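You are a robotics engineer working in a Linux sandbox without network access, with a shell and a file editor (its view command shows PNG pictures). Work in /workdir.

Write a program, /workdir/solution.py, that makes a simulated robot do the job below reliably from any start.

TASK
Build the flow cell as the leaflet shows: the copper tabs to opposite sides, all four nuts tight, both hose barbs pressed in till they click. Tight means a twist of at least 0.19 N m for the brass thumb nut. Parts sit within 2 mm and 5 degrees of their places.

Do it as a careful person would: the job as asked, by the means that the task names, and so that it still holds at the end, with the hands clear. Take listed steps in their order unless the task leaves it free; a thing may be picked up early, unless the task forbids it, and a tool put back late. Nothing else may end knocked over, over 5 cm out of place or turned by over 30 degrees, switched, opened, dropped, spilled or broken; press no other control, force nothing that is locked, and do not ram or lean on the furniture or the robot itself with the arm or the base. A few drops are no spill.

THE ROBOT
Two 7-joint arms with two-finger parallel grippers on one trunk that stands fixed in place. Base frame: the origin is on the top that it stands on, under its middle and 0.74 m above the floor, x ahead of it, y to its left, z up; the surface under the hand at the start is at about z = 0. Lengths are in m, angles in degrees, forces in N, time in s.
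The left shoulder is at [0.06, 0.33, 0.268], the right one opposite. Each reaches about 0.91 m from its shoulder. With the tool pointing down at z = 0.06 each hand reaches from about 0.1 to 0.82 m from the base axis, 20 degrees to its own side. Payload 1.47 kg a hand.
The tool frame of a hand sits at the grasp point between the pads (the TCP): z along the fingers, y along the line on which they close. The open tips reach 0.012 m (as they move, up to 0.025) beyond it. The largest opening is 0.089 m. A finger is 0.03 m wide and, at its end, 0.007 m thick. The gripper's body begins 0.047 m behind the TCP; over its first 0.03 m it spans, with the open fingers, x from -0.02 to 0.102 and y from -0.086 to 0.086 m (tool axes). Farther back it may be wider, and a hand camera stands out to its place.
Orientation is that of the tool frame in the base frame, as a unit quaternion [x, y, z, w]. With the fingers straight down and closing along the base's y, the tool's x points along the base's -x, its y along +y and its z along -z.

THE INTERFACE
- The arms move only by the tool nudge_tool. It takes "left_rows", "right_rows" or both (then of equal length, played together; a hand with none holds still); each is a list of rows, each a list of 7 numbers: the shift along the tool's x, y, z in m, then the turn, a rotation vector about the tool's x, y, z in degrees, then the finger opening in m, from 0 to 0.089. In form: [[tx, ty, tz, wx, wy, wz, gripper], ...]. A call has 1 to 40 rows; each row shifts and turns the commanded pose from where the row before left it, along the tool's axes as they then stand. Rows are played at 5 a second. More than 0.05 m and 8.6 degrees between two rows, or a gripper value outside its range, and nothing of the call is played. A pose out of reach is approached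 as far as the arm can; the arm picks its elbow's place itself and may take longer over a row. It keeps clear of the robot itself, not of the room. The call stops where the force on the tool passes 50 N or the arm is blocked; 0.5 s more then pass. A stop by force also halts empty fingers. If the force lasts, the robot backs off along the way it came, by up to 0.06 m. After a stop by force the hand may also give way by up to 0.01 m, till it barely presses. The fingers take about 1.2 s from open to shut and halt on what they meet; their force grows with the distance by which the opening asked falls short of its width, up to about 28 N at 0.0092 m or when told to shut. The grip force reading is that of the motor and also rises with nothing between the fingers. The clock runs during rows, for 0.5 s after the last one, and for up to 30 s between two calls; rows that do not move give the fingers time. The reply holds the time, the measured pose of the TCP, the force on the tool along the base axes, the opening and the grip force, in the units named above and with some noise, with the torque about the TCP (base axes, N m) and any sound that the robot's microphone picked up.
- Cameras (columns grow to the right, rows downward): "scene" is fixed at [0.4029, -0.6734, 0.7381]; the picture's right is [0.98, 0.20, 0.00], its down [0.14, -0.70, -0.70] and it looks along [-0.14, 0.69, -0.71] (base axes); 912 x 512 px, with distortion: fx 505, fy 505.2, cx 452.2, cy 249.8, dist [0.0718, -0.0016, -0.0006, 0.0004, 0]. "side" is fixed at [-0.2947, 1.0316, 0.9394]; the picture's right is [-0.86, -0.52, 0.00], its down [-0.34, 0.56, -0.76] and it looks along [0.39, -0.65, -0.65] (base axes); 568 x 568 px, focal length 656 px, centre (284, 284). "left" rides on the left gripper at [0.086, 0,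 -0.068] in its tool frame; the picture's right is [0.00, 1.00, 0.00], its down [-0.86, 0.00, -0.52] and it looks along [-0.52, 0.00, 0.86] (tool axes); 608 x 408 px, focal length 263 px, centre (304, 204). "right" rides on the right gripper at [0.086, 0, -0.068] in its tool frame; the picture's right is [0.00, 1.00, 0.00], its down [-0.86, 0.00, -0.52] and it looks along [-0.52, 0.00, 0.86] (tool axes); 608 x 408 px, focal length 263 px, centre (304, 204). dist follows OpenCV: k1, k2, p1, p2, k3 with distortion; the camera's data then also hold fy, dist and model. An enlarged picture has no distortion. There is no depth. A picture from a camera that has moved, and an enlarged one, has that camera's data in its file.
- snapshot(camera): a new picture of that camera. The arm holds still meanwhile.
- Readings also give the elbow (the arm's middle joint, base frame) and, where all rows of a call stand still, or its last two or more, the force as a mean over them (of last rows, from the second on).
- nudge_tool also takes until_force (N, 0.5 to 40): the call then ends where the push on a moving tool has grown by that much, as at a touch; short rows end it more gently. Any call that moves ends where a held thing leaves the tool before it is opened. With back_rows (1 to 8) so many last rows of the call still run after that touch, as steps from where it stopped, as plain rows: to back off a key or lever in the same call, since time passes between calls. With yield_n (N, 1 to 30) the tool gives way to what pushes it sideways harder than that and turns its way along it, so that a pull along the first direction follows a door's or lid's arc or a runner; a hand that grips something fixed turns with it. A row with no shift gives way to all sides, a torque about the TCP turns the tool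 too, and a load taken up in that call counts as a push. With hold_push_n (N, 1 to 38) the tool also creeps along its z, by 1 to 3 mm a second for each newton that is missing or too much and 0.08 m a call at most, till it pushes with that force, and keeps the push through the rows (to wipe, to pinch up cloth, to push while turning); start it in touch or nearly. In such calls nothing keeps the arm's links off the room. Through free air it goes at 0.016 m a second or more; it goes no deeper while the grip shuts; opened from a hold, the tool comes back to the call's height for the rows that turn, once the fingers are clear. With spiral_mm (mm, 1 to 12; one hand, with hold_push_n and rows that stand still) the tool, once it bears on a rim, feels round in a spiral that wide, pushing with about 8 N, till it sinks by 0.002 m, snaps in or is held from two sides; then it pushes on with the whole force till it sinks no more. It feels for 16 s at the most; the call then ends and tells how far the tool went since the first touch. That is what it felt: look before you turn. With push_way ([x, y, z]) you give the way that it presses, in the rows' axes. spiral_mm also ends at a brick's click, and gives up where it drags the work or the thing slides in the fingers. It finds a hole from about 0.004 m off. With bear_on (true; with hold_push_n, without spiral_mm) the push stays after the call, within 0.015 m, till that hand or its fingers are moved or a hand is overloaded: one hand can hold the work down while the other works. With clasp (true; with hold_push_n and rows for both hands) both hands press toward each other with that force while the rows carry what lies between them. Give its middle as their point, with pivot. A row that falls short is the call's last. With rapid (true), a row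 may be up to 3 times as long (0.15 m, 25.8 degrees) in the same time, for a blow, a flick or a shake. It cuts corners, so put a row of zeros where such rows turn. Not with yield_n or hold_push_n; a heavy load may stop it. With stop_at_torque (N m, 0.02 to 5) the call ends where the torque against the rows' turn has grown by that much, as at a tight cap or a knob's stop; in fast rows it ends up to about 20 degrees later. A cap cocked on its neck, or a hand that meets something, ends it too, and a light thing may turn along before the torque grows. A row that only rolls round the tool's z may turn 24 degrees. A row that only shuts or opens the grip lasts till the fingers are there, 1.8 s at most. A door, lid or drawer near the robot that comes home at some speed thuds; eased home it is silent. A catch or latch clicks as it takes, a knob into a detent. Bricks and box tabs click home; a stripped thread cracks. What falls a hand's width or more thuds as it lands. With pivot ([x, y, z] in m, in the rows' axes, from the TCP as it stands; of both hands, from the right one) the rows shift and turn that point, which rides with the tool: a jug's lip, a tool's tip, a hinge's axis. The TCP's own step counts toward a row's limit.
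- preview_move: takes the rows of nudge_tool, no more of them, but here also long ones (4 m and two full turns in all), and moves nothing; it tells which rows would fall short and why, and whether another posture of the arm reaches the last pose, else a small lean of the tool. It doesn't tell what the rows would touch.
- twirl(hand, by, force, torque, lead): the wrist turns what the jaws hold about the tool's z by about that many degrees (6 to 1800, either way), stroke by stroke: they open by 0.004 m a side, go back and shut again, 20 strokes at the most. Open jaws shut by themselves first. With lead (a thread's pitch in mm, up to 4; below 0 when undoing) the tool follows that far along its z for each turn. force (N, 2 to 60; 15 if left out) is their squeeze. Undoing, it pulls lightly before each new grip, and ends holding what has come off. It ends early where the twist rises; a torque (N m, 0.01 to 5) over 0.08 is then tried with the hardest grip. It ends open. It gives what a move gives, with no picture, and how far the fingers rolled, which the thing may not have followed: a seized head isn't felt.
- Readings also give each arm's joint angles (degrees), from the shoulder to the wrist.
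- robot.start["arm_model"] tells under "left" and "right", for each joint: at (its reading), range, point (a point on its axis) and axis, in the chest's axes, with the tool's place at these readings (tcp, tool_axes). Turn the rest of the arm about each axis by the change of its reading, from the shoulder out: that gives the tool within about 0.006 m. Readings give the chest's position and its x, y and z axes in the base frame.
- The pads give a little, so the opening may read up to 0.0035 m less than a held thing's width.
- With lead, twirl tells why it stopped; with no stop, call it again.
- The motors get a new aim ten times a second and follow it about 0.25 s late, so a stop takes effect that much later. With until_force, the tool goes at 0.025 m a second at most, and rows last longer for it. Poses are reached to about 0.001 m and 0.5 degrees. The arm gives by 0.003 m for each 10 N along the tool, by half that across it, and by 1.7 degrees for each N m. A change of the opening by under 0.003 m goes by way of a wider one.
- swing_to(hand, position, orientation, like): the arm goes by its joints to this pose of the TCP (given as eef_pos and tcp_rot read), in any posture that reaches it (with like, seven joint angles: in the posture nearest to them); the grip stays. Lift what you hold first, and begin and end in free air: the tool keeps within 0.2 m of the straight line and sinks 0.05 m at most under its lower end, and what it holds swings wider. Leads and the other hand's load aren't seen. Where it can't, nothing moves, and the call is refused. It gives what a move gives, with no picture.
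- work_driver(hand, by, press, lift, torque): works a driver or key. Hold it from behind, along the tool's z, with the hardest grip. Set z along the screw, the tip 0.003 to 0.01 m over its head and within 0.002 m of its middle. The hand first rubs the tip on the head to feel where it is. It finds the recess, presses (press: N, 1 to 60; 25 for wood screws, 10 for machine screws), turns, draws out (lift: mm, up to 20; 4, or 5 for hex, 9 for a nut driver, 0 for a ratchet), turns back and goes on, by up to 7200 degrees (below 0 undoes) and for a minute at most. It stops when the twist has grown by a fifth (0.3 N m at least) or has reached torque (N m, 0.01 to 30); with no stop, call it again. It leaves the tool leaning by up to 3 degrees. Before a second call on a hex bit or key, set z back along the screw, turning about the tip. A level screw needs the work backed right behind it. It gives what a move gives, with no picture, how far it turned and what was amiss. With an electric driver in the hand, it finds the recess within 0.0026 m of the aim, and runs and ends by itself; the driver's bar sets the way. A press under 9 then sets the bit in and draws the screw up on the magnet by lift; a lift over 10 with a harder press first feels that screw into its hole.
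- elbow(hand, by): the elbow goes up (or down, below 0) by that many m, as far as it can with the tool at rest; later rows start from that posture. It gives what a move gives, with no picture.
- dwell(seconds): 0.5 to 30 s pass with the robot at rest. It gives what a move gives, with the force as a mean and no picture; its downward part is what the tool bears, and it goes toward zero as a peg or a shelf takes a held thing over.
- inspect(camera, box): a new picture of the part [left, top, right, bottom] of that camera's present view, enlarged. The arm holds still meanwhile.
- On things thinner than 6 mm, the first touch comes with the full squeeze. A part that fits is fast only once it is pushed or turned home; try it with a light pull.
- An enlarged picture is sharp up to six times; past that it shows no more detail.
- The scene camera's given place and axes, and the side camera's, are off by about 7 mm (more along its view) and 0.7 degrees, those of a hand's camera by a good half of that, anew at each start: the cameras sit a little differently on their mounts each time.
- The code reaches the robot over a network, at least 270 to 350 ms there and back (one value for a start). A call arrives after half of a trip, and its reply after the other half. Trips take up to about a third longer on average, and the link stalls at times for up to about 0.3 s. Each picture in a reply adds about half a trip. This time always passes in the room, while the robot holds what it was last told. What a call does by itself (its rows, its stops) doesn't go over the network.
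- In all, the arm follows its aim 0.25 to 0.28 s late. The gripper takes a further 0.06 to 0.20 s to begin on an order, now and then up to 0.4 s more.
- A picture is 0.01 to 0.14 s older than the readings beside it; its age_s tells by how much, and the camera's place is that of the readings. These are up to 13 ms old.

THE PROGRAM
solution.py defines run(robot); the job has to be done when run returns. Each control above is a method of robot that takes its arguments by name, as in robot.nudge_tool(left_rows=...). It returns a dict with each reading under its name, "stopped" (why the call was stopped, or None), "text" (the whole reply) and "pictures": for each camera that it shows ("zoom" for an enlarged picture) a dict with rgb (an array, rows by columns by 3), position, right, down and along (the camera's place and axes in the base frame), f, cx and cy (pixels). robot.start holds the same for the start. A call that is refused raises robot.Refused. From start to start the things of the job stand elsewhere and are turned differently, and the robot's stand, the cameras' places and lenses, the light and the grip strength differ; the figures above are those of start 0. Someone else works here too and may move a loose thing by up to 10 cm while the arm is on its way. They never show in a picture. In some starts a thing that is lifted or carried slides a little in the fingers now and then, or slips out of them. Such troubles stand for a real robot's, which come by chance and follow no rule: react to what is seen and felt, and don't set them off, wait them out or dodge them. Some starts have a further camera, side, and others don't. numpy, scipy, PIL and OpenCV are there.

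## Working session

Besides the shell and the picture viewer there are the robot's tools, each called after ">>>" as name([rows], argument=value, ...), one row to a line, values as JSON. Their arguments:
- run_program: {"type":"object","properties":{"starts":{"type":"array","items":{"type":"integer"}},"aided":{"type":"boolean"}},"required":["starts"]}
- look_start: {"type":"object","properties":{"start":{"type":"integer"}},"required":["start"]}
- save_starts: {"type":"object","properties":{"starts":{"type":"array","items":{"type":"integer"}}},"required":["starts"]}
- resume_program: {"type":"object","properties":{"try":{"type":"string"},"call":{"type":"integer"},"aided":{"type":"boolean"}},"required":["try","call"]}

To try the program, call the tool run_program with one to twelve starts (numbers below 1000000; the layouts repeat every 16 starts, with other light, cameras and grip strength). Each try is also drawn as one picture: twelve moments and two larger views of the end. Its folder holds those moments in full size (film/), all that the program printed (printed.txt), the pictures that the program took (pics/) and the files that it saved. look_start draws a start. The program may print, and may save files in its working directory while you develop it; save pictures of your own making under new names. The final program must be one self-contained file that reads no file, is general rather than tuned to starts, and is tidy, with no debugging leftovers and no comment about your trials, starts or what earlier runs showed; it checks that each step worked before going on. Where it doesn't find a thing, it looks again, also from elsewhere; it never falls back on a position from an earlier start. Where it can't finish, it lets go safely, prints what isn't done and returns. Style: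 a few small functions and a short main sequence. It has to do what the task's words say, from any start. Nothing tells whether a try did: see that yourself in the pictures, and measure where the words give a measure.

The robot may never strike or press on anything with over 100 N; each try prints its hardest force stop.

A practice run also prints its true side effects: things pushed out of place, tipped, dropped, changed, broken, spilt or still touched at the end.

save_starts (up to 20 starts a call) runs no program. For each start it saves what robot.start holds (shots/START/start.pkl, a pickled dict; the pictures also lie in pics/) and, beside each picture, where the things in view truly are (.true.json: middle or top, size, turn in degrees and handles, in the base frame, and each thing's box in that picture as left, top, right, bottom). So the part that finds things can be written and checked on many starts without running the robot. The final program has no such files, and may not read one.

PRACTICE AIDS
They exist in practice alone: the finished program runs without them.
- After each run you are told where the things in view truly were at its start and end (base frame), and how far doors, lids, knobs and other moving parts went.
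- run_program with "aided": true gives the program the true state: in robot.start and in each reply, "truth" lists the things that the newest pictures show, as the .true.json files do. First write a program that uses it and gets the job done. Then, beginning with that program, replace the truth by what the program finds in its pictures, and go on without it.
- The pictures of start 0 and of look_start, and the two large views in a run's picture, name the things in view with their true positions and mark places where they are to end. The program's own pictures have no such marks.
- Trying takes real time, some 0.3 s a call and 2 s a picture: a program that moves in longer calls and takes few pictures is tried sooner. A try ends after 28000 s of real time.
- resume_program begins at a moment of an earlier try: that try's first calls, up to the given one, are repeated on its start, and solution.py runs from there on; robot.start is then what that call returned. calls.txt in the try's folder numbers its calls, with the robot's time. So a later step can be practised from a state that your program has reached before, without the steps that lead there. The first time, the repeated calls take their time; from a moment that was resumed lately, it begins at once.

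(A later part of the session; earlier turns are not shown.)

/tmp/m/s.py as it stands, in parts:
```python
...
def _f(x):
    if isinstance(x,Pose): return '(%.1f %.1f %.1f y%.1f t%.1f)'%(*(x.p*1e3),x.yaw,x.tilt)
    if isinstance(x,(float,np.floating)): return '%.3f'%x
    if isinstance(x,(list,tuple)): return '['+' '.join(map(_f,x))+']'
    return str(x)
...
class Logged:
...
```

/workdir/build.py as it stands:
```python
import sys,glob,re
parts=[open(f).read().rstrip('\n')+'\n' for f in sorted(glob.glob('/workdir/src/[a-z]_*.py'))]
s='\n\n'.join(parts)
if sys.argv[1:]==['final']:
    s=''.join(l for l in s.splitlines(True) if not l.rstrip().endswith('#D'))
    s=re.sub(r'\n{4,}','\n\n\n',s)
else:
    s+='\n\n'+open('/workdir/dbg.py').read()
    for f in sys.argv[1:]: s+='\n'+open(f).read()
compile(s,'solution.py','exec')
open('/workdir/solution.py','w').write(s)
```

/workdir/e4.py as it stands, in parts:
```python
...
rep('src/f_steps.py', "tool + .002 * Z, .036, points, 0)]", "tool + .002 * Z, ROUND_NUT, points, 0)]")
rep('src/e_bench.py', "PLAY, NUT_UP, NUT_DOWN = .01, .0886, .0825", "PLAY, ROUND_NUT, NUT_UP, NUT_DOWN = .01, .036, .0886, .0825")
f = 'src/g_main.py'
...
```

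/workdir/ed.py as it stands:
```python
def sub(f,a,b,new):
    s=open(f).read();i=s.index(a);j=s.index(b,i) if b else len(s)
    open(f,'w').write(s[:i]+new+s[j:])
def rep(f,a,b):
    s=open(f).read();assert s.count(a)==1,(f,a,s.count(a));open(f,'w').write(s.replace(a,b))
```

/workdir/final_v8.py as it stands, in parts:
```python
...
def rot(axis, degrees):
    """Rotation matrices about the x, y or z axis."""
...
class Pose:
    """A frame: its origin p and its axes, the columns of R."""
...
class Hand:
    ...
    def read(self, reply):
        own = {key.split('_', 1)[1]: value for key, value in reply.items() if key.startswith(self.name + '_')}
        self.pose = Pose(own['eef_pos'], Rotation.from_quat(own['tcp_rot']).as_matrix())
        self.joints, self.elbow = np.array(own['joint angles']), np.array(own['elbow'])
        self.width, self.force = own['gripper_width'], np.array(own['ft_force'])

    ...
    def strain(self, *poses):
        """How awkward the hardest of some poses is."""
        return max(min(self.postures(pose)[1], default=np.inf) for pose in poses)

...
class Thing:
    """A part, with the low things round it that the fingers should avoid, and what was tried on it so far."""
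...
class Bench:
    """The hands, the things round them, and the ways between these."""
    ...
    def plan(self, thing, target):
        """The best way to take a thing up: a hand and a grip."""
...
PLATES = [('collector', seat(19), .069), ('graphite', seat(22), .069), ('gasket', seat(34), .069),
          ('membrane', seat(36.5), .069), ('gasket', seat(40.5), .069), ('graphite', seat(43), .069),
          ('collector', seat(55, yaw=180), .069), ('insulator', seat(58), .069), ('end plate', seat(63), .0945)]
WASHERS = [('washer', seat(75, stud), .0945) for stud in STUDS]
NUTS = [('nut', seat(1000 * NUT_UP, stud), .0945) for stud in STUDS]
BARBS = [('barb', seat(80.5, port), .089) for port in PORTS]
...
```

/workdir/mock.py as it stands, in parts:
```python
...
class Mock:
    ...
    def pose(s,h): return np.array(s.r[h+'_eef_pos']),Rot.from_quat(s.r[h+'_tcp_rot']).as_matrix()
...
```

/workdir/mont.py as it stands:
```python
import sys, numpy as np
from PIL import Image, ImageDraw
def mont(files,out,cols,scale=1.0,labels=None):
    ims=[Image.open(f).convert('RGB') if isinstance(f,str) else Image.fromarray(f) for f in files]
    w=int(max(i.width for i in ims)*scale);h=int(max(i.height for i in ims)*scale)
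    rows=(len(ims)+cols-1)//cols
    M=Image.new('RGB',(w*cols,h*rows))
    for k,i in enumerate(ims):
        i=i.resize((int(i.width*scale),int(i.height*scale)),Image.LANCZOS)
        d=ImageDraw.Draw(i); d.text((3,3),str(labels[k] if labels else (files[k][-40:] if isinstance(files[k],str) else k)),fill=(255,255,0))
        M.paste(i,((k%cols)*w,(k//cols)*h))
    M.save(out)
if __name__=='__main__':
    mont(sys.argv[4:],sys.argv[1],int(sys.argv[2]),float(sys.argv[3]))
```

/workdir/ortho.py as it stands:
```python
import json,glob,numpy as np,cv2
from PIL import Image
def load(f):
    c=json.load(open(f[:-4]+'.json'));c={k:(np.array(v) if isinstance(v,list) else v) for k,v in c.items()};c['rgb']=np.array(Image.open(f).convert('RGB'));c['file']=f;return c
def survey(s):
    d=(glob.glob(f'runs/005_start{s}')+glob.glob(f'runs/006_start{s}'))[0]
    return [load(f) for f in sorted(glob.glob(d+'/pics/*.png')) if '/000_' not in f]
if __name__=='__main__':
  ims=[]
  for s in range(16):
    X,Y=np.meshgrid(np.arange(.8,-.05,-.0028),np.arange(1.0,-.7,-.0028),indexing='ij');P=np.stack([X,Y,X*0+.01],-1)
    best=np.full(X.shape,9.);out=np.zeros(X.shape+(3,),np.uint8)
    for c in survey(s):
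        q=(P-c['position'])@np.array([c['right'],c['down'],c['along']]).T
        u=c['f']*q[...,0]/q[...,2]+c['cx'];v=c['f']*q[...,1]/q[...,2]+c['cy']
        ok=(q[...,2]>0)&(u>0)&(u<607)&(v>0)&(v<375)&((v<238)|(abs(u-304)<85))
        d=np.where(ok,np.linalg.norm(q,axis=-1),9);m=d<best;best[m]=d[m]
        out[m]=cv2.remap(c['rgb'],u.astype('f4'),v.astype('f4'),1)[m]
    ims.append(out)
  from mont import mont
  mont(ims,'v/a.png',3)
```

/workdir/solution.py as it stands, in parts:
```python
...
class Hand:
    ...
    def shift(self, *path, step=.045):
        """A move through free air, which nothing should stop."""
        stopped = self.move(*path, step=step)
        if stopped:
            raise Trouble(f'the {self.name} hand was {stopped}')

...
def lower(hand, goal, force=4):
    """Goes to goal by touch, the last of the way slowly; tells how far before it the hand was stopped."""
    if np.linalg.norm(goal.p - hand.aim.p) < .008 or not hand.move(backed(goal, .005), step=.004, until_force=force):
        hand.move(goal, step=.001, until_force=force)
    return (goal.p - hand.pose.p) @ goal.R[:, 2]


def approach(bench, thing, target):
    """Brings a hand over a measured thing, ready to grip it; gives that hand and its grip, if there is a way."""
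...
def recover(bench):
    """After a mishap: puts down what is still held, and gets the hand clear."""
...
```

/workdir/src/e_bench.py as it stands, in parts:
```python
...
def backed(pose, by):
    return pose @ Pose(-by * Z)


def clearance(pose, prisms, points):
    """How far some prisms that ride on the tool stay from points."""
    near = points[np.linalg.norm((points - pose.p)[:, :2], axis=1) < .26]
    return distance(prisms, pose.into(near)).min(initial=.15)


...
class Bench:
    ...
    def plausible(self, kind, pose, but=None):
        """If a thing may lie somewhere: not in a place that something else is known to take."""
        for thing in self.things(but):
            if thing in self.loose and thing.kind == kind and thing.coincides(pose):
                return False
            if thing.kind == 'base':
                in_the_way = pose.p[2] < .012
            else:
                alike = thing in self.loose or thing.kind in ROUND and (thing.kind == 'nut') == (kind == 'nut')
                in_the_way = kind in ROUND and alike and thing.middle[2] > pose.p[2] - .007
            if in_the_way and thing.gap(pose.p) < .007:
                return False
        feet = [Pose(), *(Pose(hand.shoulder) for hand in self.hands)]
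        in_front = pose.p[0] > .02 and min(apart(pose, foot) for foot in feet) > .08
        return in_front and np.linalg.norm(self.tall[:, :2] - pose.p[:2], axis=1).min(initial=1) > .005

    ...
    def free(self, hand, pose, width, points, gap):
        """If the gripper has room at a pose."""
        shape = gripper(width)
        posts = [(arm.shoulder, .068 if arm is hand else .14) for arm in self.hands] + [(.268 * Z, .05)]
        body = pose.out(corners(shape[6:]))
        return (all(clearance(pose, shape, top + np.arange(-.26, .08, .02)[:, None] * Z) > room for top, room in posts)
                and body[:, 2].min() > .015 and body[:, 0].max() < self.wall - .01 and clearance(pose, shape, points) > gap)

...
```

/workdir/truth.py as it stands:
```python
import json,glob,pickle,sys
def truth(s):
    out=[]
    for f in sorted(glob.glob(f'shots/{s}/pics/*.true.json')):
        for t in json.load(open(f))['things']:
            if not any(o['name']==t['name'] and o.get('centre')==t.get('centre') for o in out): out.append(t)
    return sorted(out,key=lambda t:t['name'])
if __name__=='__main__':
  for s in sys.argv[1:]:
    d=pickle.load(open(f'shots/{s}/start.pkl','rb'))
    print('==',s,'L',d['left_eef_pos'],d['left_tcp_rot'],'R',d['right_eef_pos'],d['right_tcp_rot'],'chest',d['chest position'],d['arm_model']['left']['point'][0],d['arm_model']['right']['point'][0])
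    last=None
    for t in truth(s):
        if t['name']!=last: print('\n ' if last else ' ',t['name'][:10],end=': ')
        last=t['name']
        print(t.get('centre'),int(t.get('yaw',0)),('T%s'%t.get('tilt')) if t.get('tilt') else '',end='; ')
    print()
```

View /workdir/v/w97.png

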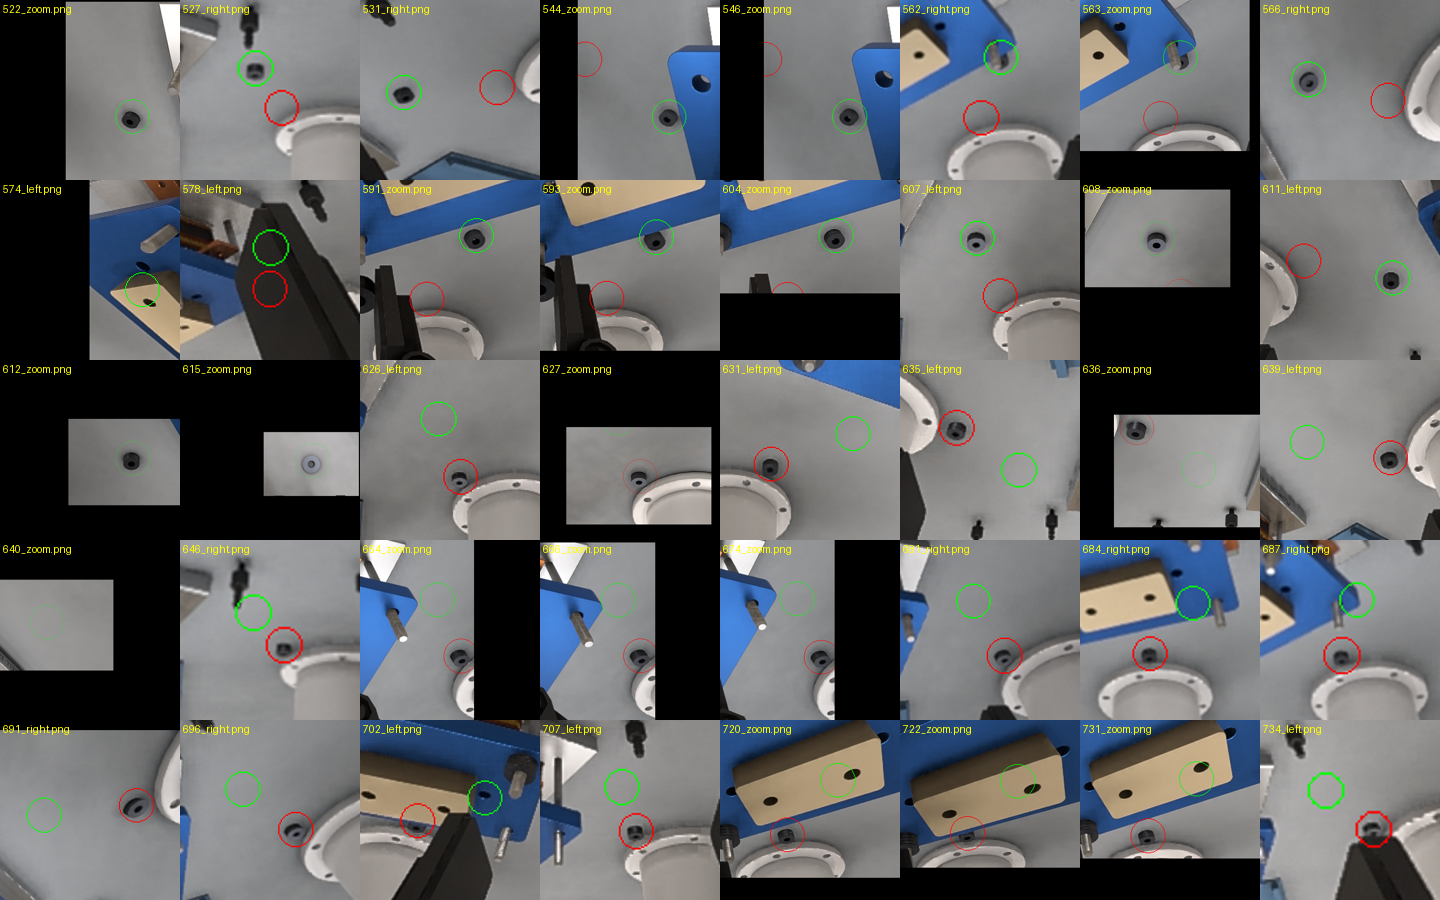

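```bash
cd /workdir && cat t32.py | head -60; cat mock.py | head -70; python3 truth.py 1 | head -2 | cut -c1-400; ls runs/036_start97/pics | grep -v json | sort -n | tail -48 | tr '\n' ' '; tail -120 runs/036_start97/calls.txt | awk '{printf "%s %s %s; ",$1,$2,substr($4,1,5)}'
```

```text
import re
T={52:([(429,45,-154),(459,-180,-110),(403,-9,18)],[(226,132,-134),(292,132,2),(292,28,175)]),
55:([(425,-330,83),(263,-345,-179),(546,-408,81)],[(276,-72,-69),(343,32,173),(277,32,85)]),
58:([(432,-285,12),(452,-108,24),(498,35,-163)],[(343,127,176),(277,127,21),(277,231,-112)]),
65:([(440,20,-18),(411,278,60),(236,-55,-6)],[(277,228,-68),(343,332,-116),(277,332,-1)]),
66:([(334,154,-88),(470,-192,161),(460,240,144)],[(277,228,-52),(277,332,83),(343,332,-160)]),
69:([(399,202,-61),(421,145,66),(441,-254,114)],[(343,232,-60),(277,128,86),(277,232,29)]),
76:([(165,55,-96),(460,-444,49),(381,-238,21)],[(277,32,117),(343,-72,-136),(343,32,-85)]),
57:([(519,14,-129),(374,276,-89),(331,-3,-134)],[(227,380,-16),(230,277,176),(296,279,-25)])}
for s,(A,B) in T.items():
    L=open(f'runs/031_start{s}/log.txt').read().split('\n')
    P=lambda l:[float(x) for x in re.search(r'\((\S+) (\S+) (\S+) y(\S+) t',l).groups()]
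    near=lambda p,q,r:abs(p[0]-q[0])+abs(p[1]-q[1])<r
    for a,b in zip(A,B):
        g=[i for i,l in enumerate(L) if ' early ' in l and near(P(L[i-1]),a,25)]
        if not g: print(s,'moved');continue
        i=g[-1];j=next(k for k in range(i,len(L)) if ' seated ' in L[k] or 'TROUBLE' in L[k])
        if 'TROUBLE' in L[j]: print(s,'trouble');continue
        y0=a[2]+P(L[j-1])[3]-P(L[i+1])[3]
        tw=[(float(re.search(r"rolled': ([-\d.]+)",l)[1]),"0.08}" in l) for l in L if ' twirl ' in l and near(P(l),b,15)]
        sn=sum(r for r,k in tw if k);al=sum(r for r,k in tw)
        print(s,b[:2],'y0 %.0f'%((y0+180)%360-180),'real %.0f'%((y0-b[2]-2100)%360+2100),'snug',sn,'all',al)
# kinematic stand-in for smoke tests: no physics; pictures are a flat map of the bench
import pickle,numpy as np,sys,cv2,os
from scipy.spatial.transform import Rotation as Rot
class Mock:
    class Refused(Exception): pass
    def __init__(s,n):
        s.start=pickle.load(open(f'/workdir/shots/{n}/start.pkl','rb'));s.r={k:v for k,v in s.start.items() if k not in('pictures','arm_model')};s.r['stopped']=None;s.r['heard']='snap'
        f=f'/tmp/flat{n}.npy'
        if not os.path.exists(f):
            import dev as D
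            vs=D.tinted(n);G=D.level((.35,0),(.5,1.2),.001)+.012*D.Z;a=b=0
            for v in vs: w=v.trust(G)[...,None]**4;a=a+w*D.sample(v.rgb,v.project(G));b=b+w
            np.save(f,(a/(b+1e-9)).astype('u1'))
        s.flat=np.load(f);s.m={}
        for h in('left','right'):
            p,R=s.pose(h);c=s.start['pictures'][h];s.m[h]=(R.T@(c['position']-p),R.T@np.c_[c['right'],c['down'],c['along']])
    def pose(s,h): return np.array(s.r[h+'_eef_pos']),Rot.from_quat(s.r[h+'_tcp_rot']).as_matrix()
    def nudge_tool(s,left_rows=None,right_rows=None,**kw):
        for h,rows in(('left',left_rows),('right',right_rows)):
            if not rows: continue
            assert len(rows)<=40
            p=np.array(s.r[h+'_eef_pos']);R=Rot.from_quat(s.r[h+'_tcp_rot'])
            for r in rows:
                assert np.linalg.norm(r[:3])<=.05 and np.linalg.norm(r[3:6])<=8.6 and 0<=r[6]<=.089,r
                p=p+R.apply(r[:3]);R=R*Rot.from_rotvec(r[3:6],degrees=True)
            s.r[h+'_eef_pos']=list(p);s.r[h+'_tcp_rot']=list(R.as_quat())
            w=s.r[h+'_gripper_width'];still=not any(np.any(x[:6]) for x in rows)
            if still and r[6]<w-.015: s.r[h+'_gripper_width']=w-.01;s.hold=r[6]
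            elif r[6]!=getattr(s,'hold',None): s.r[h+'_gripper_width']=r[6];s.hold=None
        return dict(s.r)
    def preview_move(s,**kw): return dict(text='every row is in reach')
    def swing_to(s,hand,position,orientation,like):
        s.r[hand+'_eef_pos']=position;s.r[hand+'_tcp_rot']=orientation;s.r[hand+'_joint angles']=like;return dict(s.r)
    def pic(s,h,box=(0,0,608,408)):
        p,R=s.pose(h);p,R=p+R@s.m[h][0],R@s.m[h][1];k=608/(box[2]-box[0]);f,cx,cy=263.4*k,(304-box[0])*k,(204-box[1])*k
        u,v=np.meshgrid(np.arange(608)+.5,np.arange(408)+.5);d=np.dstack([(u-cx)/f,(v-cy)/f,u*0+1])@R.T;q=p+d*((.012-p[2])/np.minimum(d[...,2:],-1e-3))
        rgb=cv2.remap(s.flat,np.float32((q[...,1]+1.2)*1e3),np.float32((q[...,0]+.15)*1e3),1)
        return dict(rgb=rgb,position=p,right=R[:,0],down=R[:,1],along=R[:,2],f=f,cx=cx,cy=cy)
    def snapshot(s,camera): return dict(pictures={camera:s.pic(camera)})
    def inspect(s,camera,box): return dict(pictures={'zoom':s.pic(camera,box)})
    def twirl(s,**kw): return dict(s.r,text='',stopped='the twist',**{'fingers rolled':2400 if kw['torque']<.1 else 20})
    def dwell(s,**kw): return dict(s.r)
== 1 L [0.0685, 0.7302, 0.2409] [0.0, 1.0, 0.0, 0.0] R [0.4603, 0.0471, 0.2504] [0.0, 1.0, 0.0, 0.0] chest [-0.0002, -0.0001, 0.268] [0.06, 0.33, 0.0] [0.06, -0.33, 0.0]
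  brass thum: [0.44, 0.02, 0.018] -18 ; [0.411, 0.278, 0.007] 60 ; [0.236, -0.055, 0.007] -6 ; 
1400_left.png 1403_left.png 1406_left.png 1411_right.png 1414_right.png 1417_right.png 1420_right.png 1423_right.png 1426_right.png 1429_right.png 1436_right.png 1439_right.png 1442_right.png 1445_right.png 1448_right.png 1453_left.png 1456_left.png 1459_left.png 1462_left.png 1465_left.png 1468_left.png 1471_left.png 1474_left.png 1477_left.png 1478_zoom.png 1481_left.png 1482_zoom.png 1485_left.png 1486_zoom.png 1489_left.png 1490_zoom.png 1503_left.png 1504_zoom.png 1508_left.png 1509_zoom.png 1512_left.png 1513_zoom.png 1523_left.png 1524_zoom.png 1528_zoom.png 1537_left.png 1538_zoom.png 1541_left.png 1542_zoom.png 1545_left.png 1546_zoom.png 1549_left.png 1550_zoom.png 1365 2732.4 nudge; 1366 2732.7 snaps; 1367 2733.4 previ; 1368 2736.0 nudge; 1369 2736.4 snaps; 1370 2737.0 previ; 1371 2743.1 nudge; 1372 2743.6 snaps; 1373 2744.2 previ; 1374 2746.8 nudge; 1375 2747.2 snaps; 1376 2747.8 previ; 1377 2750.4 nudge; 1378 2750.9 snaps; 1379 2751.5 previ; 1380 2756.2 nudge; 1381 2756.6 previ; 1382 2762.5 nudge; 1383 2762.9 snaps; 1384 2763.5 previ; 1385 2766.2 nudge; 1386 2766.6 snaps; 1387 2767.2 previ; 1388 2769.9 nudge; 1389 2770.3 snaps; 1390 2770.9 previ; 1391 2773.7 nudge; 1392 2774.1 snaps; 1393 2774.6 previ; 1394 2777.3 nudge; 1395 2777.7 snaps; 1396 2778.3 previ; 1397 2784.4 nudge; 1398 2784.8 snaps; 1399 2785.3 previ; 1400 2787.9 nudge; 1401 2788.2 snaps; 1402 2788.8 previ; 1403 2791.3 nudge; 1404 2791.6 snaps; 1405 2808.0 previ; 1406 2814.3 nudge; 1407 2814.7 snaps; 1408 2815.3 inspe; 1409 2816.0 previ; 1410 2818.1 nudge; 1411 2818.5 snaps; 1412 2819.2 inspe; 1413 2821.3 previ; 1414 2823.4 nudge; 1415 2823.8 snaps; 1416 2826.2 inspe; 1417 2832.1 previ; 1418 2834.2 nudge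; 1419 2834.5 snaps; 1420 2837.5 inspe; 1421 2844.1 previ; 1422 2852.7 nudge; 1423 2854.6 nudge; 1424 2855.8 nudge; 1425 2857.9 elbow; 1426 2862.8 nudge; 1427 2865.0 swing; 1428 2871.4 swing; 1429 2873.9 swing; 1430 2874.3 previ; 1431 2878.8 nudge; 1432 2879.2 snaps; 1433 2879.8 inspe; 1434 2880.7 previ; 1435 2889.6 nudge; 1436 2891.1 nudge; 1437 2891.5 snaps; 1438 2892.2 inspe; 1439 2894.6 previ; 1440 2897.5 nudge; 1441 2897.8 snaps; 1442 2900.1 inspe; 1443 2906.9 elbow; 1444 2907.9 previ; 1445 2911.2 nudge; 1446 2914.0 swing; 1447 2916.3 swing; 1448 2920.4 swing; 1449 2923.0 swing; 1450 2923.4 previ; 1451 2926.9 nudge; 1452 2927.3 snaps; 1453 2929.9 inspe; 1454 2937.1 elbow; 1455 2937.4 previ; 1456 2940.5 nudge; 1457 2940.9 inspe; 1458 2945.7 nudge; 1459 2948.1 nudge; 1460 2950.0 nudge; 1461 2951.7 nudge; 1462 2953.6 nudge; 1463 2955.0 nudge; 1464 2956.4 previ; 1465 2958.5 nudge; 1466 2958.8 snaps; 1467 2959.5 inspe; 1468 2960.1 previ; 1469 2962.1 nudge; 1470 2962.5 snaps; 1471 2963.2 inspe; 1472 2965.4 previ; 1473 2967.5 nudge; 1474 2967.9 snaps; 1475 2970.3 inspe; 1476 2976.1 previ; 1477 2978.8 nudge; 1478 2979.1 snaps; 1479 2981.8 inspe; 1480 2989.1 elbow; 1481 2989.5 previ; 1482 2994.4 nudge; 1483 2994.8 previ; 1484 2996.6 nudge; 
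```

```bash
cd /workdir && python3 - <<'EOF'
import glob
from mont import mont
fs=sorted(glob.glob('runs/036_start97/pics/*zoom.png'),key=lambda p:int(p.split('/')[-1].split('_')[0]))
fs=[f for f in fs if int(f.split('/')[-1].split('_')[0])>770]
print(len(fs))
mont(fs,'v/z97.png',8,.33,[f.split('/')[-1] for f in fs])
EOF
cat src/c_finding.py
```

```text
30
# ---------------------------------------------------------------- finding things by colour

CELL = .0025
DARK, WHITE = ((-.1, .06), (-.12, .04), (-3, -.7)), ((0, .08), (-.02, .08), (.35, 2))
COLOURS = {'collector': ((.35, .62), (.38, .6), (-.8, 1)), 'gasket': ((.7, 1.1), (.05, .3), (-.5, 1)),
           'membrane': ((.1, .33), (.75, 1.4), (-.3, 1)), 'nut': ((.1, .33), (.75, 1.4), (-.7, 1)),
           'end plate': ((-.8, -.5), (-.65, -.45), (-.7, 1)), 'graphite': DARK, 'washer': DARK, 'barb': DARK,
           'insulator': WHITE, 'base': WHITE,
           'rack': ((-.45, -.2), (-.36, -.15), (-1, .3)), 'bench': ((0, 0), (0, 0), (-.25, .15))}
SECTIONS = {'base': .018, 'graphite': .01, 'end plate': .01, 'washer': .005, 'nut': .008, 'barb': .015}
WINDOWS = {'gasket': (.025, .017), 'membrane': (.023, .015), 'end plate': (.03, .017)}


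def likeness(view, *kinds):
    """How much each pixel looks like one of some kinds of things, from 0 to 1."""
    likes = []
    for kind in kinds:
        low, high = np.float32(COLOURS[kind]).T
        slack = np.float32([.05, .05, .2] if kind == 'bench' else [.1, .15, .25])
        likes.append(np.exp(-np.sum((np.maximum(np.maximum(low - view.tones, view.tones - high), 0) / slack) ** 2, -1)))
    return np.max(likes, 0)


def overlay(views, points, *kinds):
    """The likeness of a grid of points, as all views together have it."""
    total, weight = 0, .01
    for view in views:
        trust = view.trust(points)
        total, weight = total + trust * sample(likeness(view, *kinds), view.project(points)), weight + trust
    return np.float32(total / weight)


@lru_cache(None)
def template(kind, yaw):
    """A filter that answers to the cross section of a part."""
    steps, height = CELL * np.arange(-36, 37), SECTIONS.get(kind, .002)
    points = np.stack(np.meshgrid(steps, steps, [height], indexing='ij'), -1)[:, :, 0] @ rot('z', yaw)
    gap = distance(SOLIDS[kind][(SOLIDS[kind][:, 5] < height) & (height < SOLIDS[kind][:, 6])], points)
    window = np.all(np.abs(points[..., :2]) < WINDOWS.get(kind, 0), -1)
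    solid, ring = (gap < 0) & ~window, (gap > .005) & (gap < .013) | window
    return np.float32(solid / solid.sum() - 1.5 * ring / ring.sum())


def spot(kind, views, grid, heights=(0, .013)):
    """The places of a kind of thing on a part of the bench, the likeliest first, each with its score."""
    tried, found, best, which = [], [], -np.inf, 0
    for height in heights:
        likes, factor = overlay(views, grid + (height + SECTIONS.get(kind, .002)) * Z, kind), 1
        if COLOURS[kind] is DARK and kind in ROUND:
            stem = cv2.dilate(overlay(views, grid + (height + .03) * Z, kind), np.ones((3, 3)))
            factor = .5 + stem if kind == 'barb' else 1 - stem * (len(views) > 1)
        for yaw in range(0, 1 if kind in ROUND else 360 if kind == 'collector' else 180, 6):
            score = cv2.filter2D(likes, -1, template(kind, yaw), borderType=cv2.BORDER_CONSTANT) * factor
            best, which = np.maximum(best, score), np.where(score > best, len(tried), which)
            tried.append(Pose(height * Z, rot('z', yaw)))
    if kind in (*ROUND, 'base') and max(heights) < .02:
        best *= 1 - np.minimum(4 * cv2.blur(overlay(views, grid, 'rack', 'end plate'), (25, 25) if kind in ROUND else (51, 51)), .7)
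    while best.max() > .12 and len(found) < 40:
        at = np.unravel_index(best.argmax(), best.shape)
        found.append((best[at], tried[which[at]] + grid[at]))
        best[np.linalg.norm(grid - grid[at], axis=2) < (.02 if kind in ROUND else .05)] = 0
    return found


@lru_cache(None)
def skin(kind):
    """The coloured surface of a shape as small patches: their places from its middle, and their normals times their areas."""
    solids = SOLIDS[kind]
    points = np.random.default_rng(0).uniform(corners(solids).min(0), corners(solids).max(0), (90000, 3))
    points = points[(np.abs(distance(solids, points) + .0003) < .0003) & np.any(np.abs(points[:, :2]) > WINDOWS.get(kind, 0), 1)]
    normals = unit(np.stack([distance(solids, points + 1e-5 * axis) - distance(solids, points) for axis in (X, Y, Z)], 1))
    patches = np.unique(np.c_[points / (.002 + solids[0, 2] / 6), normals].round(), axis=0, return_inverse=True)[1].ravel()
    members = patches == np.flatnonzero(np.bincount(patches) > len(points) / 1000)[:, None]
    return members @ points / members.sum(1, keepdims=True) - middle(kind), members @ normals / len(points)


def evidence(view, kind, known):
    """How much each pixel speaks for a stray part; big patches and known things of its colour don't."""
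    like, same = likeness(view, kind), np.zeros(view.rgb.shape[:2], np.uint8)
    for thing in sorted(known, key=lambda thing: thing.pose.p[2]):
        for prism in SOLIDS[thing.kind][:2]:
            paint(same, view.project(thing.pose.out(corners(prism[None]))), COLOURS[thing.kind][:2] == COLOURS[kind][:2])
    size = 1000 * SOLIDS[kind][0, 2]
    speaks = 1.8 * like - .8 - cv2.blur(like, (int(4 * size) + 20,) * 2)
    speaks = np.where(cv2.dilate(same, np.ones((5, 5))), np.minimum(speaks, 0), speaks) * view.unmasked
    return np.pad(cv2.GaussianBlur(speaks, (0, 0), .5 + size / 20)[1:-1, 1:-1], 1)


def hunt(kind, views, known, near):
    """The likeliest poses of a part that may lie, lean or stand anyhow, found by its colour."""
    maps, (points, normals), chance = [evidence(view, kind, known) for view in views], skin(kind), np.random.default_rng(0)

    def score(p, R):
        world = p[:, None] + points @ R.transpose(0, 2, 1)
        total = 50 * np.minimum(world[..., 2].min(1), 0) - .3 * np.linalg.norm((p - near)[:, :2], axis=1)
        for view, image in zip(views, maps):
            ray = view.camera.p - p
            areas = np.maximum((unit(ray)[:, None] @ R)[:, 0] @ normals.T, 0) * .06 / np.sum(ray ** 2, 1, keepdims=True)
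            total += np.sum(areas * sample(image, view.project(world)), 1)
        return total

    grid = np.concatenate([level(near[:2], (.17, .17), .005) + z * Z for z in np.arange(.002, .11, .005)])
    seeds = grid.reshape(-1, 3)[np.argsort(-sum(sample(image, view.project(grid)) for image, view in zip(maps, views)).ravel())[:600]]
    p, R, size = np.repeat(seeds, 8, 0), Rotation.random(8 * len(seeds), 0).as_matrix(), SOLIDS[kind][0, 2]
    best = np.argsort(-score(p, R))
    for count, spread in zip(np.geomspace(400, 20, 60).astype(int), np.geomspace(.5, .04, 60)):
        twists = chance.normal(size=(12 * count, 6)) * chance.uniform(size=(12 * count, 1)) * spread
        twists[::12] = 0
        p, R = np.repeat(p[best[:count]], 12, 0) + size * twists[:, :3] / 2, np.repeat(R[best[:count]], 12, 0) @ turned(twists[:, 3:])
        scores = score(p, R)
        best = scores.reshape(-1, 12).argmax(1) + np.arange(0, len(p), 12)
        best = best[np.argsort(-scores[best])]
    found = []
    for i in best:
        pose = Pose(p[i] - R[i] @ middle(kind), R[i])
        if all(distance(SOLIDS[kind], other.into(pose.out(cloud(kind)))).max() > size / 5 for _, other in found):
            found.append((scores[i], pose))
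    return found


def sunk(kind, pose, covers):
    """If a small part would reach into the bench top or into a big thing."""
    core = pose.out(.55 * middle(kind) + .45 * cloud(kind))
    gaps = [distance(prisms[:2], frame.into(core)).min() for frame, prisms in covers if prisms[0, 2] > .02]
    return kind in ROUND and (pose.out(cloud(kind))[:, 2].min() < -.0025 or min(gaps, default=0) < -.001)


def polish(kind, pose, views, covers, tries, give=FREE):
    """Fits a shape's edges, beginning again near the best pose so far till nearly all of them are met."""
    def refine(start):
        end, share = fit(kind, start, views, give, covers=covers)
        return end, share * (.4 if sunk(kind, end, covers) else 1)

    best, chance, size = refine(pose), np.random.default_rng(0), np.abs(cloud(kind)).max()
    spread = np.minimum(give, (.002 if kind in ROUND else .006) * np.repeat((1, 1 / size), 3))
    for attempt in range(tries):
        if best[1] > (.7 if kind in ('barb', 'base') else .8):
            break
        pose = best[0].nudged(chance.normal(size=6) * chance.integers(2, size=6) * spread) if attempt else pose
        best = max(best, refine(fit(kind, pose, views, give, (.004, .003, .003, .002), covers=covers)[0]), key=share_of)
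    return best


def share_of(fitted):
    return fitted[1]


def estimate(kind, rough, wide, close, covers, askew=False):
    """Fits a part's pose, first to its colour, then to its edges; a round one that may be askew is tried all ways."""
    maps, found = [likeness(view, kind) for view in wide], [polish(kind, rough, close, covers, 1)]
    leans = [rot('y', 180)] + [rot('z', yaw) @ rot('y', tilt) for tilt in (40, 90, 140) for yaw in range(0, 360, 60)]
    for lean in [np.eye(3)] + leans * (askew and kind in ROUND):
        if max(found, key=share_of)[1] < .7 + .1 * askew:
            pose = rough @ Pose(middle(kind) - lean @ middle(kind), lean)
            if len(found) == 1:
                give = FREE if askew or kind not in ROUND else FREE * [1, 1, 1, .01, .01, .01]
                pose = fit(kind, pose, wide, give, COARSE, maps, covers)[0]
            found.append(polish(kind, fit(kind, pose, close, give, (.003, .003, .002), covers=covers)[0], close, covers, 1))
    pose, share = polish(kind, max(found, key=share_of)[0], close, covers, 40)
    if kind == 'nut':
        flipped = polish(kind, pose @ Pose(.017 * Z, rot('x', 180)), close, covers, 4)
        pose, share = flipped if flipped[1] > share - .05 * pose.R[2, 2] else (pose, share)
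    return righted(kind, pose), share


def righted(kind, pose):
    """Of the poses in which a shape looks the same, the one with its top up and, if it is round, its y axis level."""
    if pose.R[2, 2] < 0 and kind not in ('nut', 'barb', 'end plate'):
        pose = pose @ Pose(2 * middle(kind), rot('x', 180))
    if kind in ROUND:
        x, y, z = pose.R[:, 2]
        pose = Pose(pose.p, rot('z', np.degrees(np.arctan2(y, x))) @ rot('y', np.degrees(np.arctan2(np.hypot(x, y), z))))
    return pose if kind == 'end plate' else levelled(pose)


def base_likeness(pose, views):
    """How well the base's edges are met near a pose in the three views that show that place best."""
    shares = []
    for view in sorted(views, key=lambda view: view.trust(pose.p[None, None])[0, 0])[-3:]:
        rough = fit('base', pose, [view], FLAT, COARSE, [likeness(view, 'base')])[0]
        shares.append(polish('base', rough, [view], (), 4, FLAT)[1])
    return np.mean(shares)


def bulky(views, grid):
    """How high the big things round the work may stand: they rise steeply, and those at the back have upright sides."""
    floor = cv2.blur(overlay(views, grid, 'bench', 'rack', 'end plate', 'gasket', 'collector', 'membrane'), (3, 3)) > .45
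    labels = cv2.connectedComponents(np.uint8(floor), connectivity=4)[1]
    covered = np.uint8(labels != np.bincount(labels[floor]).argmax())
    depth = CELL * cv2.distanceTransform(covered, cv2.DIST_L2, 5)
    near = CELL * cv2.distanceTransform(np.uint8(depth < .064), cv2.DIST_L2, 5) < .09
    broad = cv2.dilate(cv2.erode(covered, np.ones((61, 61))), np.ones((61, 67))) * (grid[..., 0] > .4)
    return np.minimum(2.4 * np.maximum(depth * near, CELL * np.cumsum(np.maximum.accumulate(broad), 0)), .28)


def clutter(views, kind, pose):
    """Low things round a part on the bench top: where no view shows that top."""
    grid = level(pose.p[:2], (.08, .08), CELL) + .005 * Z
    clear = np.max([sample(likeness(view, 'bench'), view.project(grid)) * (view.trust(grid) > .1) for view in views], 0)
    points = grid[(clear < .45) & (pose.out(cloud(kind))[:, 2].min() < .007)] + .005 * Z
    return points[distance(SOLIDS[kind], pose.into(points)) > .007]
```

View /workdir/v/z97.png

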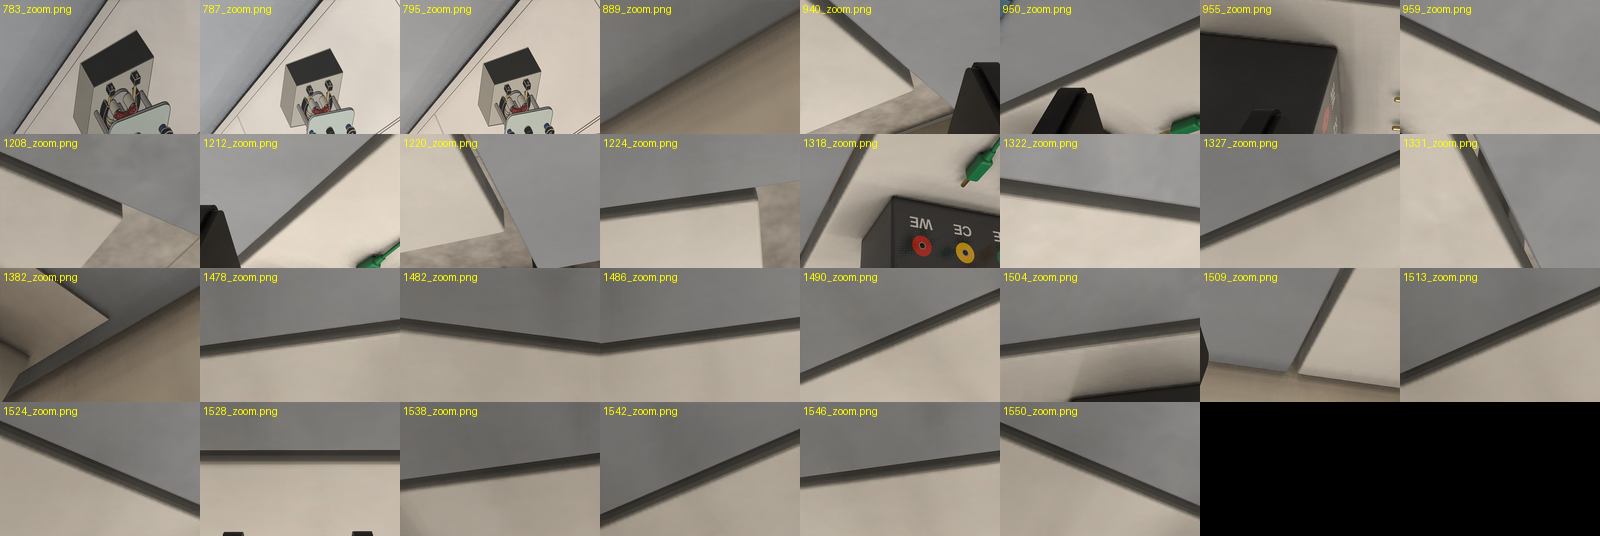

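```bash
cd /workdir && cat > t40.py <<'EOF'
import sys,numpy as np,time
exec(open('/workdir/final_v8.py').read())
from mock import Mock
r=Mock(1);b=Bench(r);b.able=list(b.hands);b.busy=b.hands[0]
b.base=Thing('base',Pose([.31,.28,0],rot('z',90)))
b.built=[Thing(k,b.base.pose@s) for k,s,_ in PLATES]
for kind,part in(('washer',WASHERS[1]),('nut',NUTS[1]),('barb',BARBS[0])):
  for rad in(.072,.079,.085,.095,.11):
    row=[]
    for ang in(-80,-13,40):
        t=Thing(kind,Pose(b.hands[0].shoulder*[1,1,0]+rot('z',ang)@X*rad));b.loose=[t]
        h,g=b.plan(t,b.base.pose@part[1])
        row.append('-' if not h else '%s c%.1f tilt%.0f f%d s%.1f'%(h.name,g.cost,(t.pose@g.pose).tilt,g.final,h.strain(t.pose@g.pose)))
    print(kind,rad,row)
EOF
time python3 t40.py; cat dev.py | head -40
```

```text
washer 0.072 ['-', '-', '-']
washer 0.079 ['-', '-', '-']
washer 0.085 ['-', '-', '-']
washer 0.095 ['left c3.0 tilt30 f0 s2.1', 'left c4.5 tilt45 f0 s2.3', 'left c3.0 tilt30 f0 s2.1']
washer 0.11 ['left c3.0 tilt30 f0 s2.0', 'left c3.0 tilt30 f0 s2.5', 'left c3.0 tilt30 f0 s2.1']
nut 0.072 ['-', '-', '-']
nut 0.079 ['-', '-', '-']
nut 0.085 ['-', '-', '-']
nut 0.095 ['left c3.0 tilt30 f0 s2.1', 'left c4.5 tilt45 f0 s2.3', 'left c3.0 tilt30 f0 s2.1']
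nut 0.11 ['left c3.0 tilt30 f0 s2.1', '-', 'left c3.0 tilt30 f0 s2.1']
barb 0.072 ['-', '-', '-']
barb 0.079 ['-', '-', '-']
barb 0.085 ['-', '-', '-']
barb 0.095 ['left c3.0 tilt30 f1 s2.1', 'left c4.5 tilt45 f1 s2.3', 'left c3.0 tilt30 f1 s2.1']
barb 0.11 ['left c3.0 tilt30 f1 s2.1', '-', 'left c3.0 tilt30 f1 s2.1']
import glob,json,os
for _f in sorted(glob.glob('/workdir/src/[a-f]_*.py')): exec(compile(open(_f).read(),_f,'exec'))
from ortho import load
from mont import mont
np.set_printoptions(precision=2,suppress=True,linewidth=200)
def draw(view,things,covers=(),scale=1,crop=None):
    im=cv2.resize(view.rgb,None,fx=scale,fy=scale,interpolation=cv2.INTER_CUBIC)
    for kind,pose in things:
        e=visible_edges(kind,pose,view,covers)
        for u,v in (view.project(pose.out(e[0]))+.5)*scale: im[int(v),int(u)]=(0,255,0)
    if crop: h,w=im.shape[:2]; im=im[h//2-crop:h//2+crop,w//2-crop:w//2+crop]
    return im
def show(p): return '%s yaw %.2f tilt %.2f'%(p.p*1000,p.yaw,p.tilt)
import pickle
def views_of(s):
    d=glob.glob(f'/workdir/runs/02[01]_start{s}/survey.pkl')[0];lens={'left':Lens(),'right':Lens()};out=[]
    for name,yaw,y,rgb,p,R,f,c,hp,hR,w in pickle.load(open(d,'rb')):
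        v=View(dict(right=R[:,0],down=R[:,1],along=R[:,2],position=p,f=f,cx=c[0]+.5,cy=c[1]+.5,rgb=rgb),lens[name],[(Pose(hp,hR),fingers(w))])
        v.name,v.yaw,v.y=name,yaw,y;out.append(v)
    return out
def tinted(s):
    vs=views_of(s)
    for name in('left','right'):
        own=[v for v in vs if v.name==name]
        own[0].lens.tint=np.median(np.concatenate([v.bench_samples() for v in own]),0)[:2]
    return vs
K={'curre':'collector','graph':'graphite','gaske':'gasket','membr':'membrane','insul':'insulator','end p':'end plate','sprin':'washer','brass':'nut'}
def _rich(x):
    if isinstance(x,tuple) and x[0]=='P': return Pose(x[1],x[2])
    if isinstance(x,tuple) and x[0]=='V':
        _,png,told,err,tint,f,c,fing=x;told=_rich(told);l=Lens();l.error=_rich(err);l.tint=tint;R=told.R
        return View(dict(right=R[:,0],down=R[:,1],along=R[:,2],position=told.p,f=f,cx=c[0]+.5,cy=c[1]+.5,rgb=cv2.imdecode(png,-1)),l,_rich(fing))
    if isinstance(x,list): return [_rich(y) for y in x]
    return x
def undump(f): return {k:_rich(v) for k,v in pickle.load(open(f,'rb')).items()}
def note(*a): pass
def sketch(*a): pass
def dump(*a,**k): pass
import re
_st=pickle.load(open('/workdir/shots/0/start.pkl','rb'))
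real	0m23.023s
user	0m22.586s
sys	0m0.140s
```

```bash
cd /workdir && cp -r src src_v8 && python3 - <<'EOF'
from ed import rep
rep('src/e_bench.py',"""        return (all(clearance(pose, shape, top + np.arange""","""        return (all(clearance(pose, shape[6:], top + np.arange""")
rep('src/e_bench.py',"for foot in feet) > .08","for foot in feet) > .068")
EOF
diff -r src src_v8; python3 build.py final && cp solution.py final_v9.py && sed -i 's/final_v8/final_v9/' t40.py && python3 t40.py
cat > exp9.py <<'EOF'
def run(robot):
    robot = Logged(robot)
    b = Bench(robot); b.able = list(b.hands)
    b.base = Thing('base', Pose([.31, .28, 0], rot('z', 90)))
    b.built = [Thing(k, b.base.pose @ s) for k, s, _ in PLATES]
    for rad, ang in ((.085, -13), (.079, -13), (.073, -60)):
        t = Thing('washer', Pose(b.hands[0].shoulder * [1, 1, 0] + rot('z', ang) @ X * rad)); b.loose = [t]
        try:
            hand, grip = approach(b, t, b.base.pose @ WASHERS[1][1])
            print(rad, ang, hand and hand.name, len(t.failures))
            if hand:
                tool = t.pose @ grip.pose
                hand.shift(backed(tool, .024))
                print('   early', lower(hand, tool), _f(tool), _f(hand.pose), hand.force)
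                recover(b)
        except Trouble as e:
            print('TROUBLE', e); recover(b)
EOF
python3 build.py exp9.py
```

```text
diff -r src/e_bench.py src_v8/e_bench.py
141c141
<         in_front = pose.p[0] > .02 and min(apart(pose, foot) for foot in feet) > .068
---
>         in_front = pose.p[0] > .02 and min(apart(pose, foot) for foot in feet) > .08
198c198
<         return (all(clearance(pose, shape[6:], top + np.arange(-.26, .08, .02)[:, None] * Z) > room for top, room in posts)
---
>         return (all(clearance(pose, shape, top + np.arange(-.26, .08, .02)[:, None] * Z) > room for top, room in posts)
washer 0.072 ['-', '-', '-']
washer 0.079 ['left c3.0 tilt30 f0 s2.7', '-', 'left c3.0 tilt30 f0 s2.7']
washer 0.085 ['left c3.0 tilt30 f0 s2.2', '-', 'left c3.0 tilt30 f0 s2.2']
washer 0.095 ['left c3.0 tilt30 f0 s2.1', 'left c3.0 tilt30 f0 s3.0', 'left c3.0 tilt30 f0 s2.1']
washer 0.11 ['left c3.0 tilt30 f0 s2.0', 'left c3.0 tilt30 f0 s2.5', 'left c3.0 tilt30 f0 s2.1']
nut 0.072 ['-', '-', '-']
nut 0.079 ['left c3.0 tilt30 f0 s3.1', '-', 'left c3.0 tilt30 f0 s3.1']
nut 0.085 ['left c3.0 tilt30 f0 s2.2', '-', 'left c3.0 tilt30 f0 s2.2']
nut 0.095 ['left c3.0 tilt30 f0 s2.1', 'left c3.0 tilt30 f0 s3.4', 'left c3.0 tilt30 f0 s2.1']
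nut 0.11 ['left c3.0 tilt30 f0 s2.1', '-', 'left c3.0 tilt30 f0 s2.1']
barb 0.072 ['-', '-', '-']
barb 0.079 ['left c3.0 tilt30 f1 s3.3', '-', 'left c3.0 tilt30 f1 s3.3']
barb 0.085 ['left c3.0 tilt30 f1 s2.3', '-', 'left c3.0 tilt30 f1 s2.3']
barb 0.095 ['left c3.0 tilt30 f1 s2.1', 'left c3.0 tilt30 f1 s3.8', 'left c3.0 tilt30 f1 s2.1']
barb 0.11 ['left c3.0 tilt30 f1 s2.1', '-', 'left c3.0 tilt30 f1 s2.1']
```

>>> run_program(starts=[1], aided=true)

```text
start 1: the program ran to its end; ended at 0 s after 0 calls; force stops 0; side effects: none; picture: runs/037_start1/film.png
truly, at the start (base frame, m): current collector middle [0.321, 0.655, 0.016], turned 18.0 degrees; graphite plate middle [0.372, 0.54, 0.023], turned 173.0 degrees; gasket middle [0.361, 0.489, 0.015], turned 18.0 degrees; membrane frame middle [0.152, 0.688, 0.016], turned 18.0 degrees; gasket middle [0.233, 0.446, 0.017], turned 18.0 degrees; graphite plate middle [0.289, 0.48, 0.022], turned 116.0 degrees; current collector middle [0.348, 0.574, 0.016], turned 18.0 degrees; insulator plate middle [0.179, 0.608, 0.017], turned 18.0 degrees; end plate middle [0.285, 0.055, 0.013], turned -86.0 degrees; spring washer middle [0.197, 0.254, 0.004], turned -61.0 degrees; spring washer middle [0.315, 0.16, 0.004], turned 50.0 degrees; spring washer middle [0.433, 0.192, 0.004], turned -112.0 degrees; spring washer middle [0.296, -0.05, 0.004], turned -146.0 degrees; brass thumb nut middle [0.44, 0.02, 0.018], turned -18.0 degrees; brass thumb nut middle [0.411, 0.278, 0.007], turned 60.0 degrees; brass thumb nut middle [0.236, -0.055, 0.007], turned -6.0 degrees
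truly, at the end (base frame, m): current collector middle [0.321, 0.655, 0.016], turned 18.0 degrees; graphite plate middle [0.372, 0.54, 0.023], turned 173.0 degrees; gasket middle [0.361, 0.489, 0.015], turned 18.0 degrees; membrane frame middle [0.152, 0.688, 0.016], turned 18.0 degrees; gasket middle [0.233, 0.446, 0.017], turned 18.0 degrees; graphite plate middle [0.289, 0.48, 0.022], turned 116.0 degrees; current collector middle [0.348, 0.574, 0.016], turned 18.0 degrees; insulator plate middle [0.179, 0.608, 0.017], turned 18.0 degrees; end plate middle [0.285, 0.055, 0.013], turned -86.0 degrees; spring washer middle [0.197, 0.254, 0.004], turned -61.0 degrees; spring washer middle [0.315, 0.16, 0.004], turned 50.0 degrees; spring washer middle [0.433, 0.192, 0.004], turned -112.0 degrees; spring washer middle [0.296, -0.05, 0.004], turned -146.0 degrees; brass thumb nut middle [0.44, 0.02, 0.018], turned -18.0 degrees; brass thumb nut middle [0.411, 0.278, 0.007], turned 60.0 degrees; brass thumb nut middle [0.236, -0.055, 0.007], turned -6.0 degrees
0.085 -13 None 0
0.079 -13 None 0
0.073 -60 None 0
```

```bash
cd /workdir; cut -c1-420 runs/037_start1/log.txt | head -90
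```

```text
cut: runs/037_start1/log.txt: No such file or directory
```

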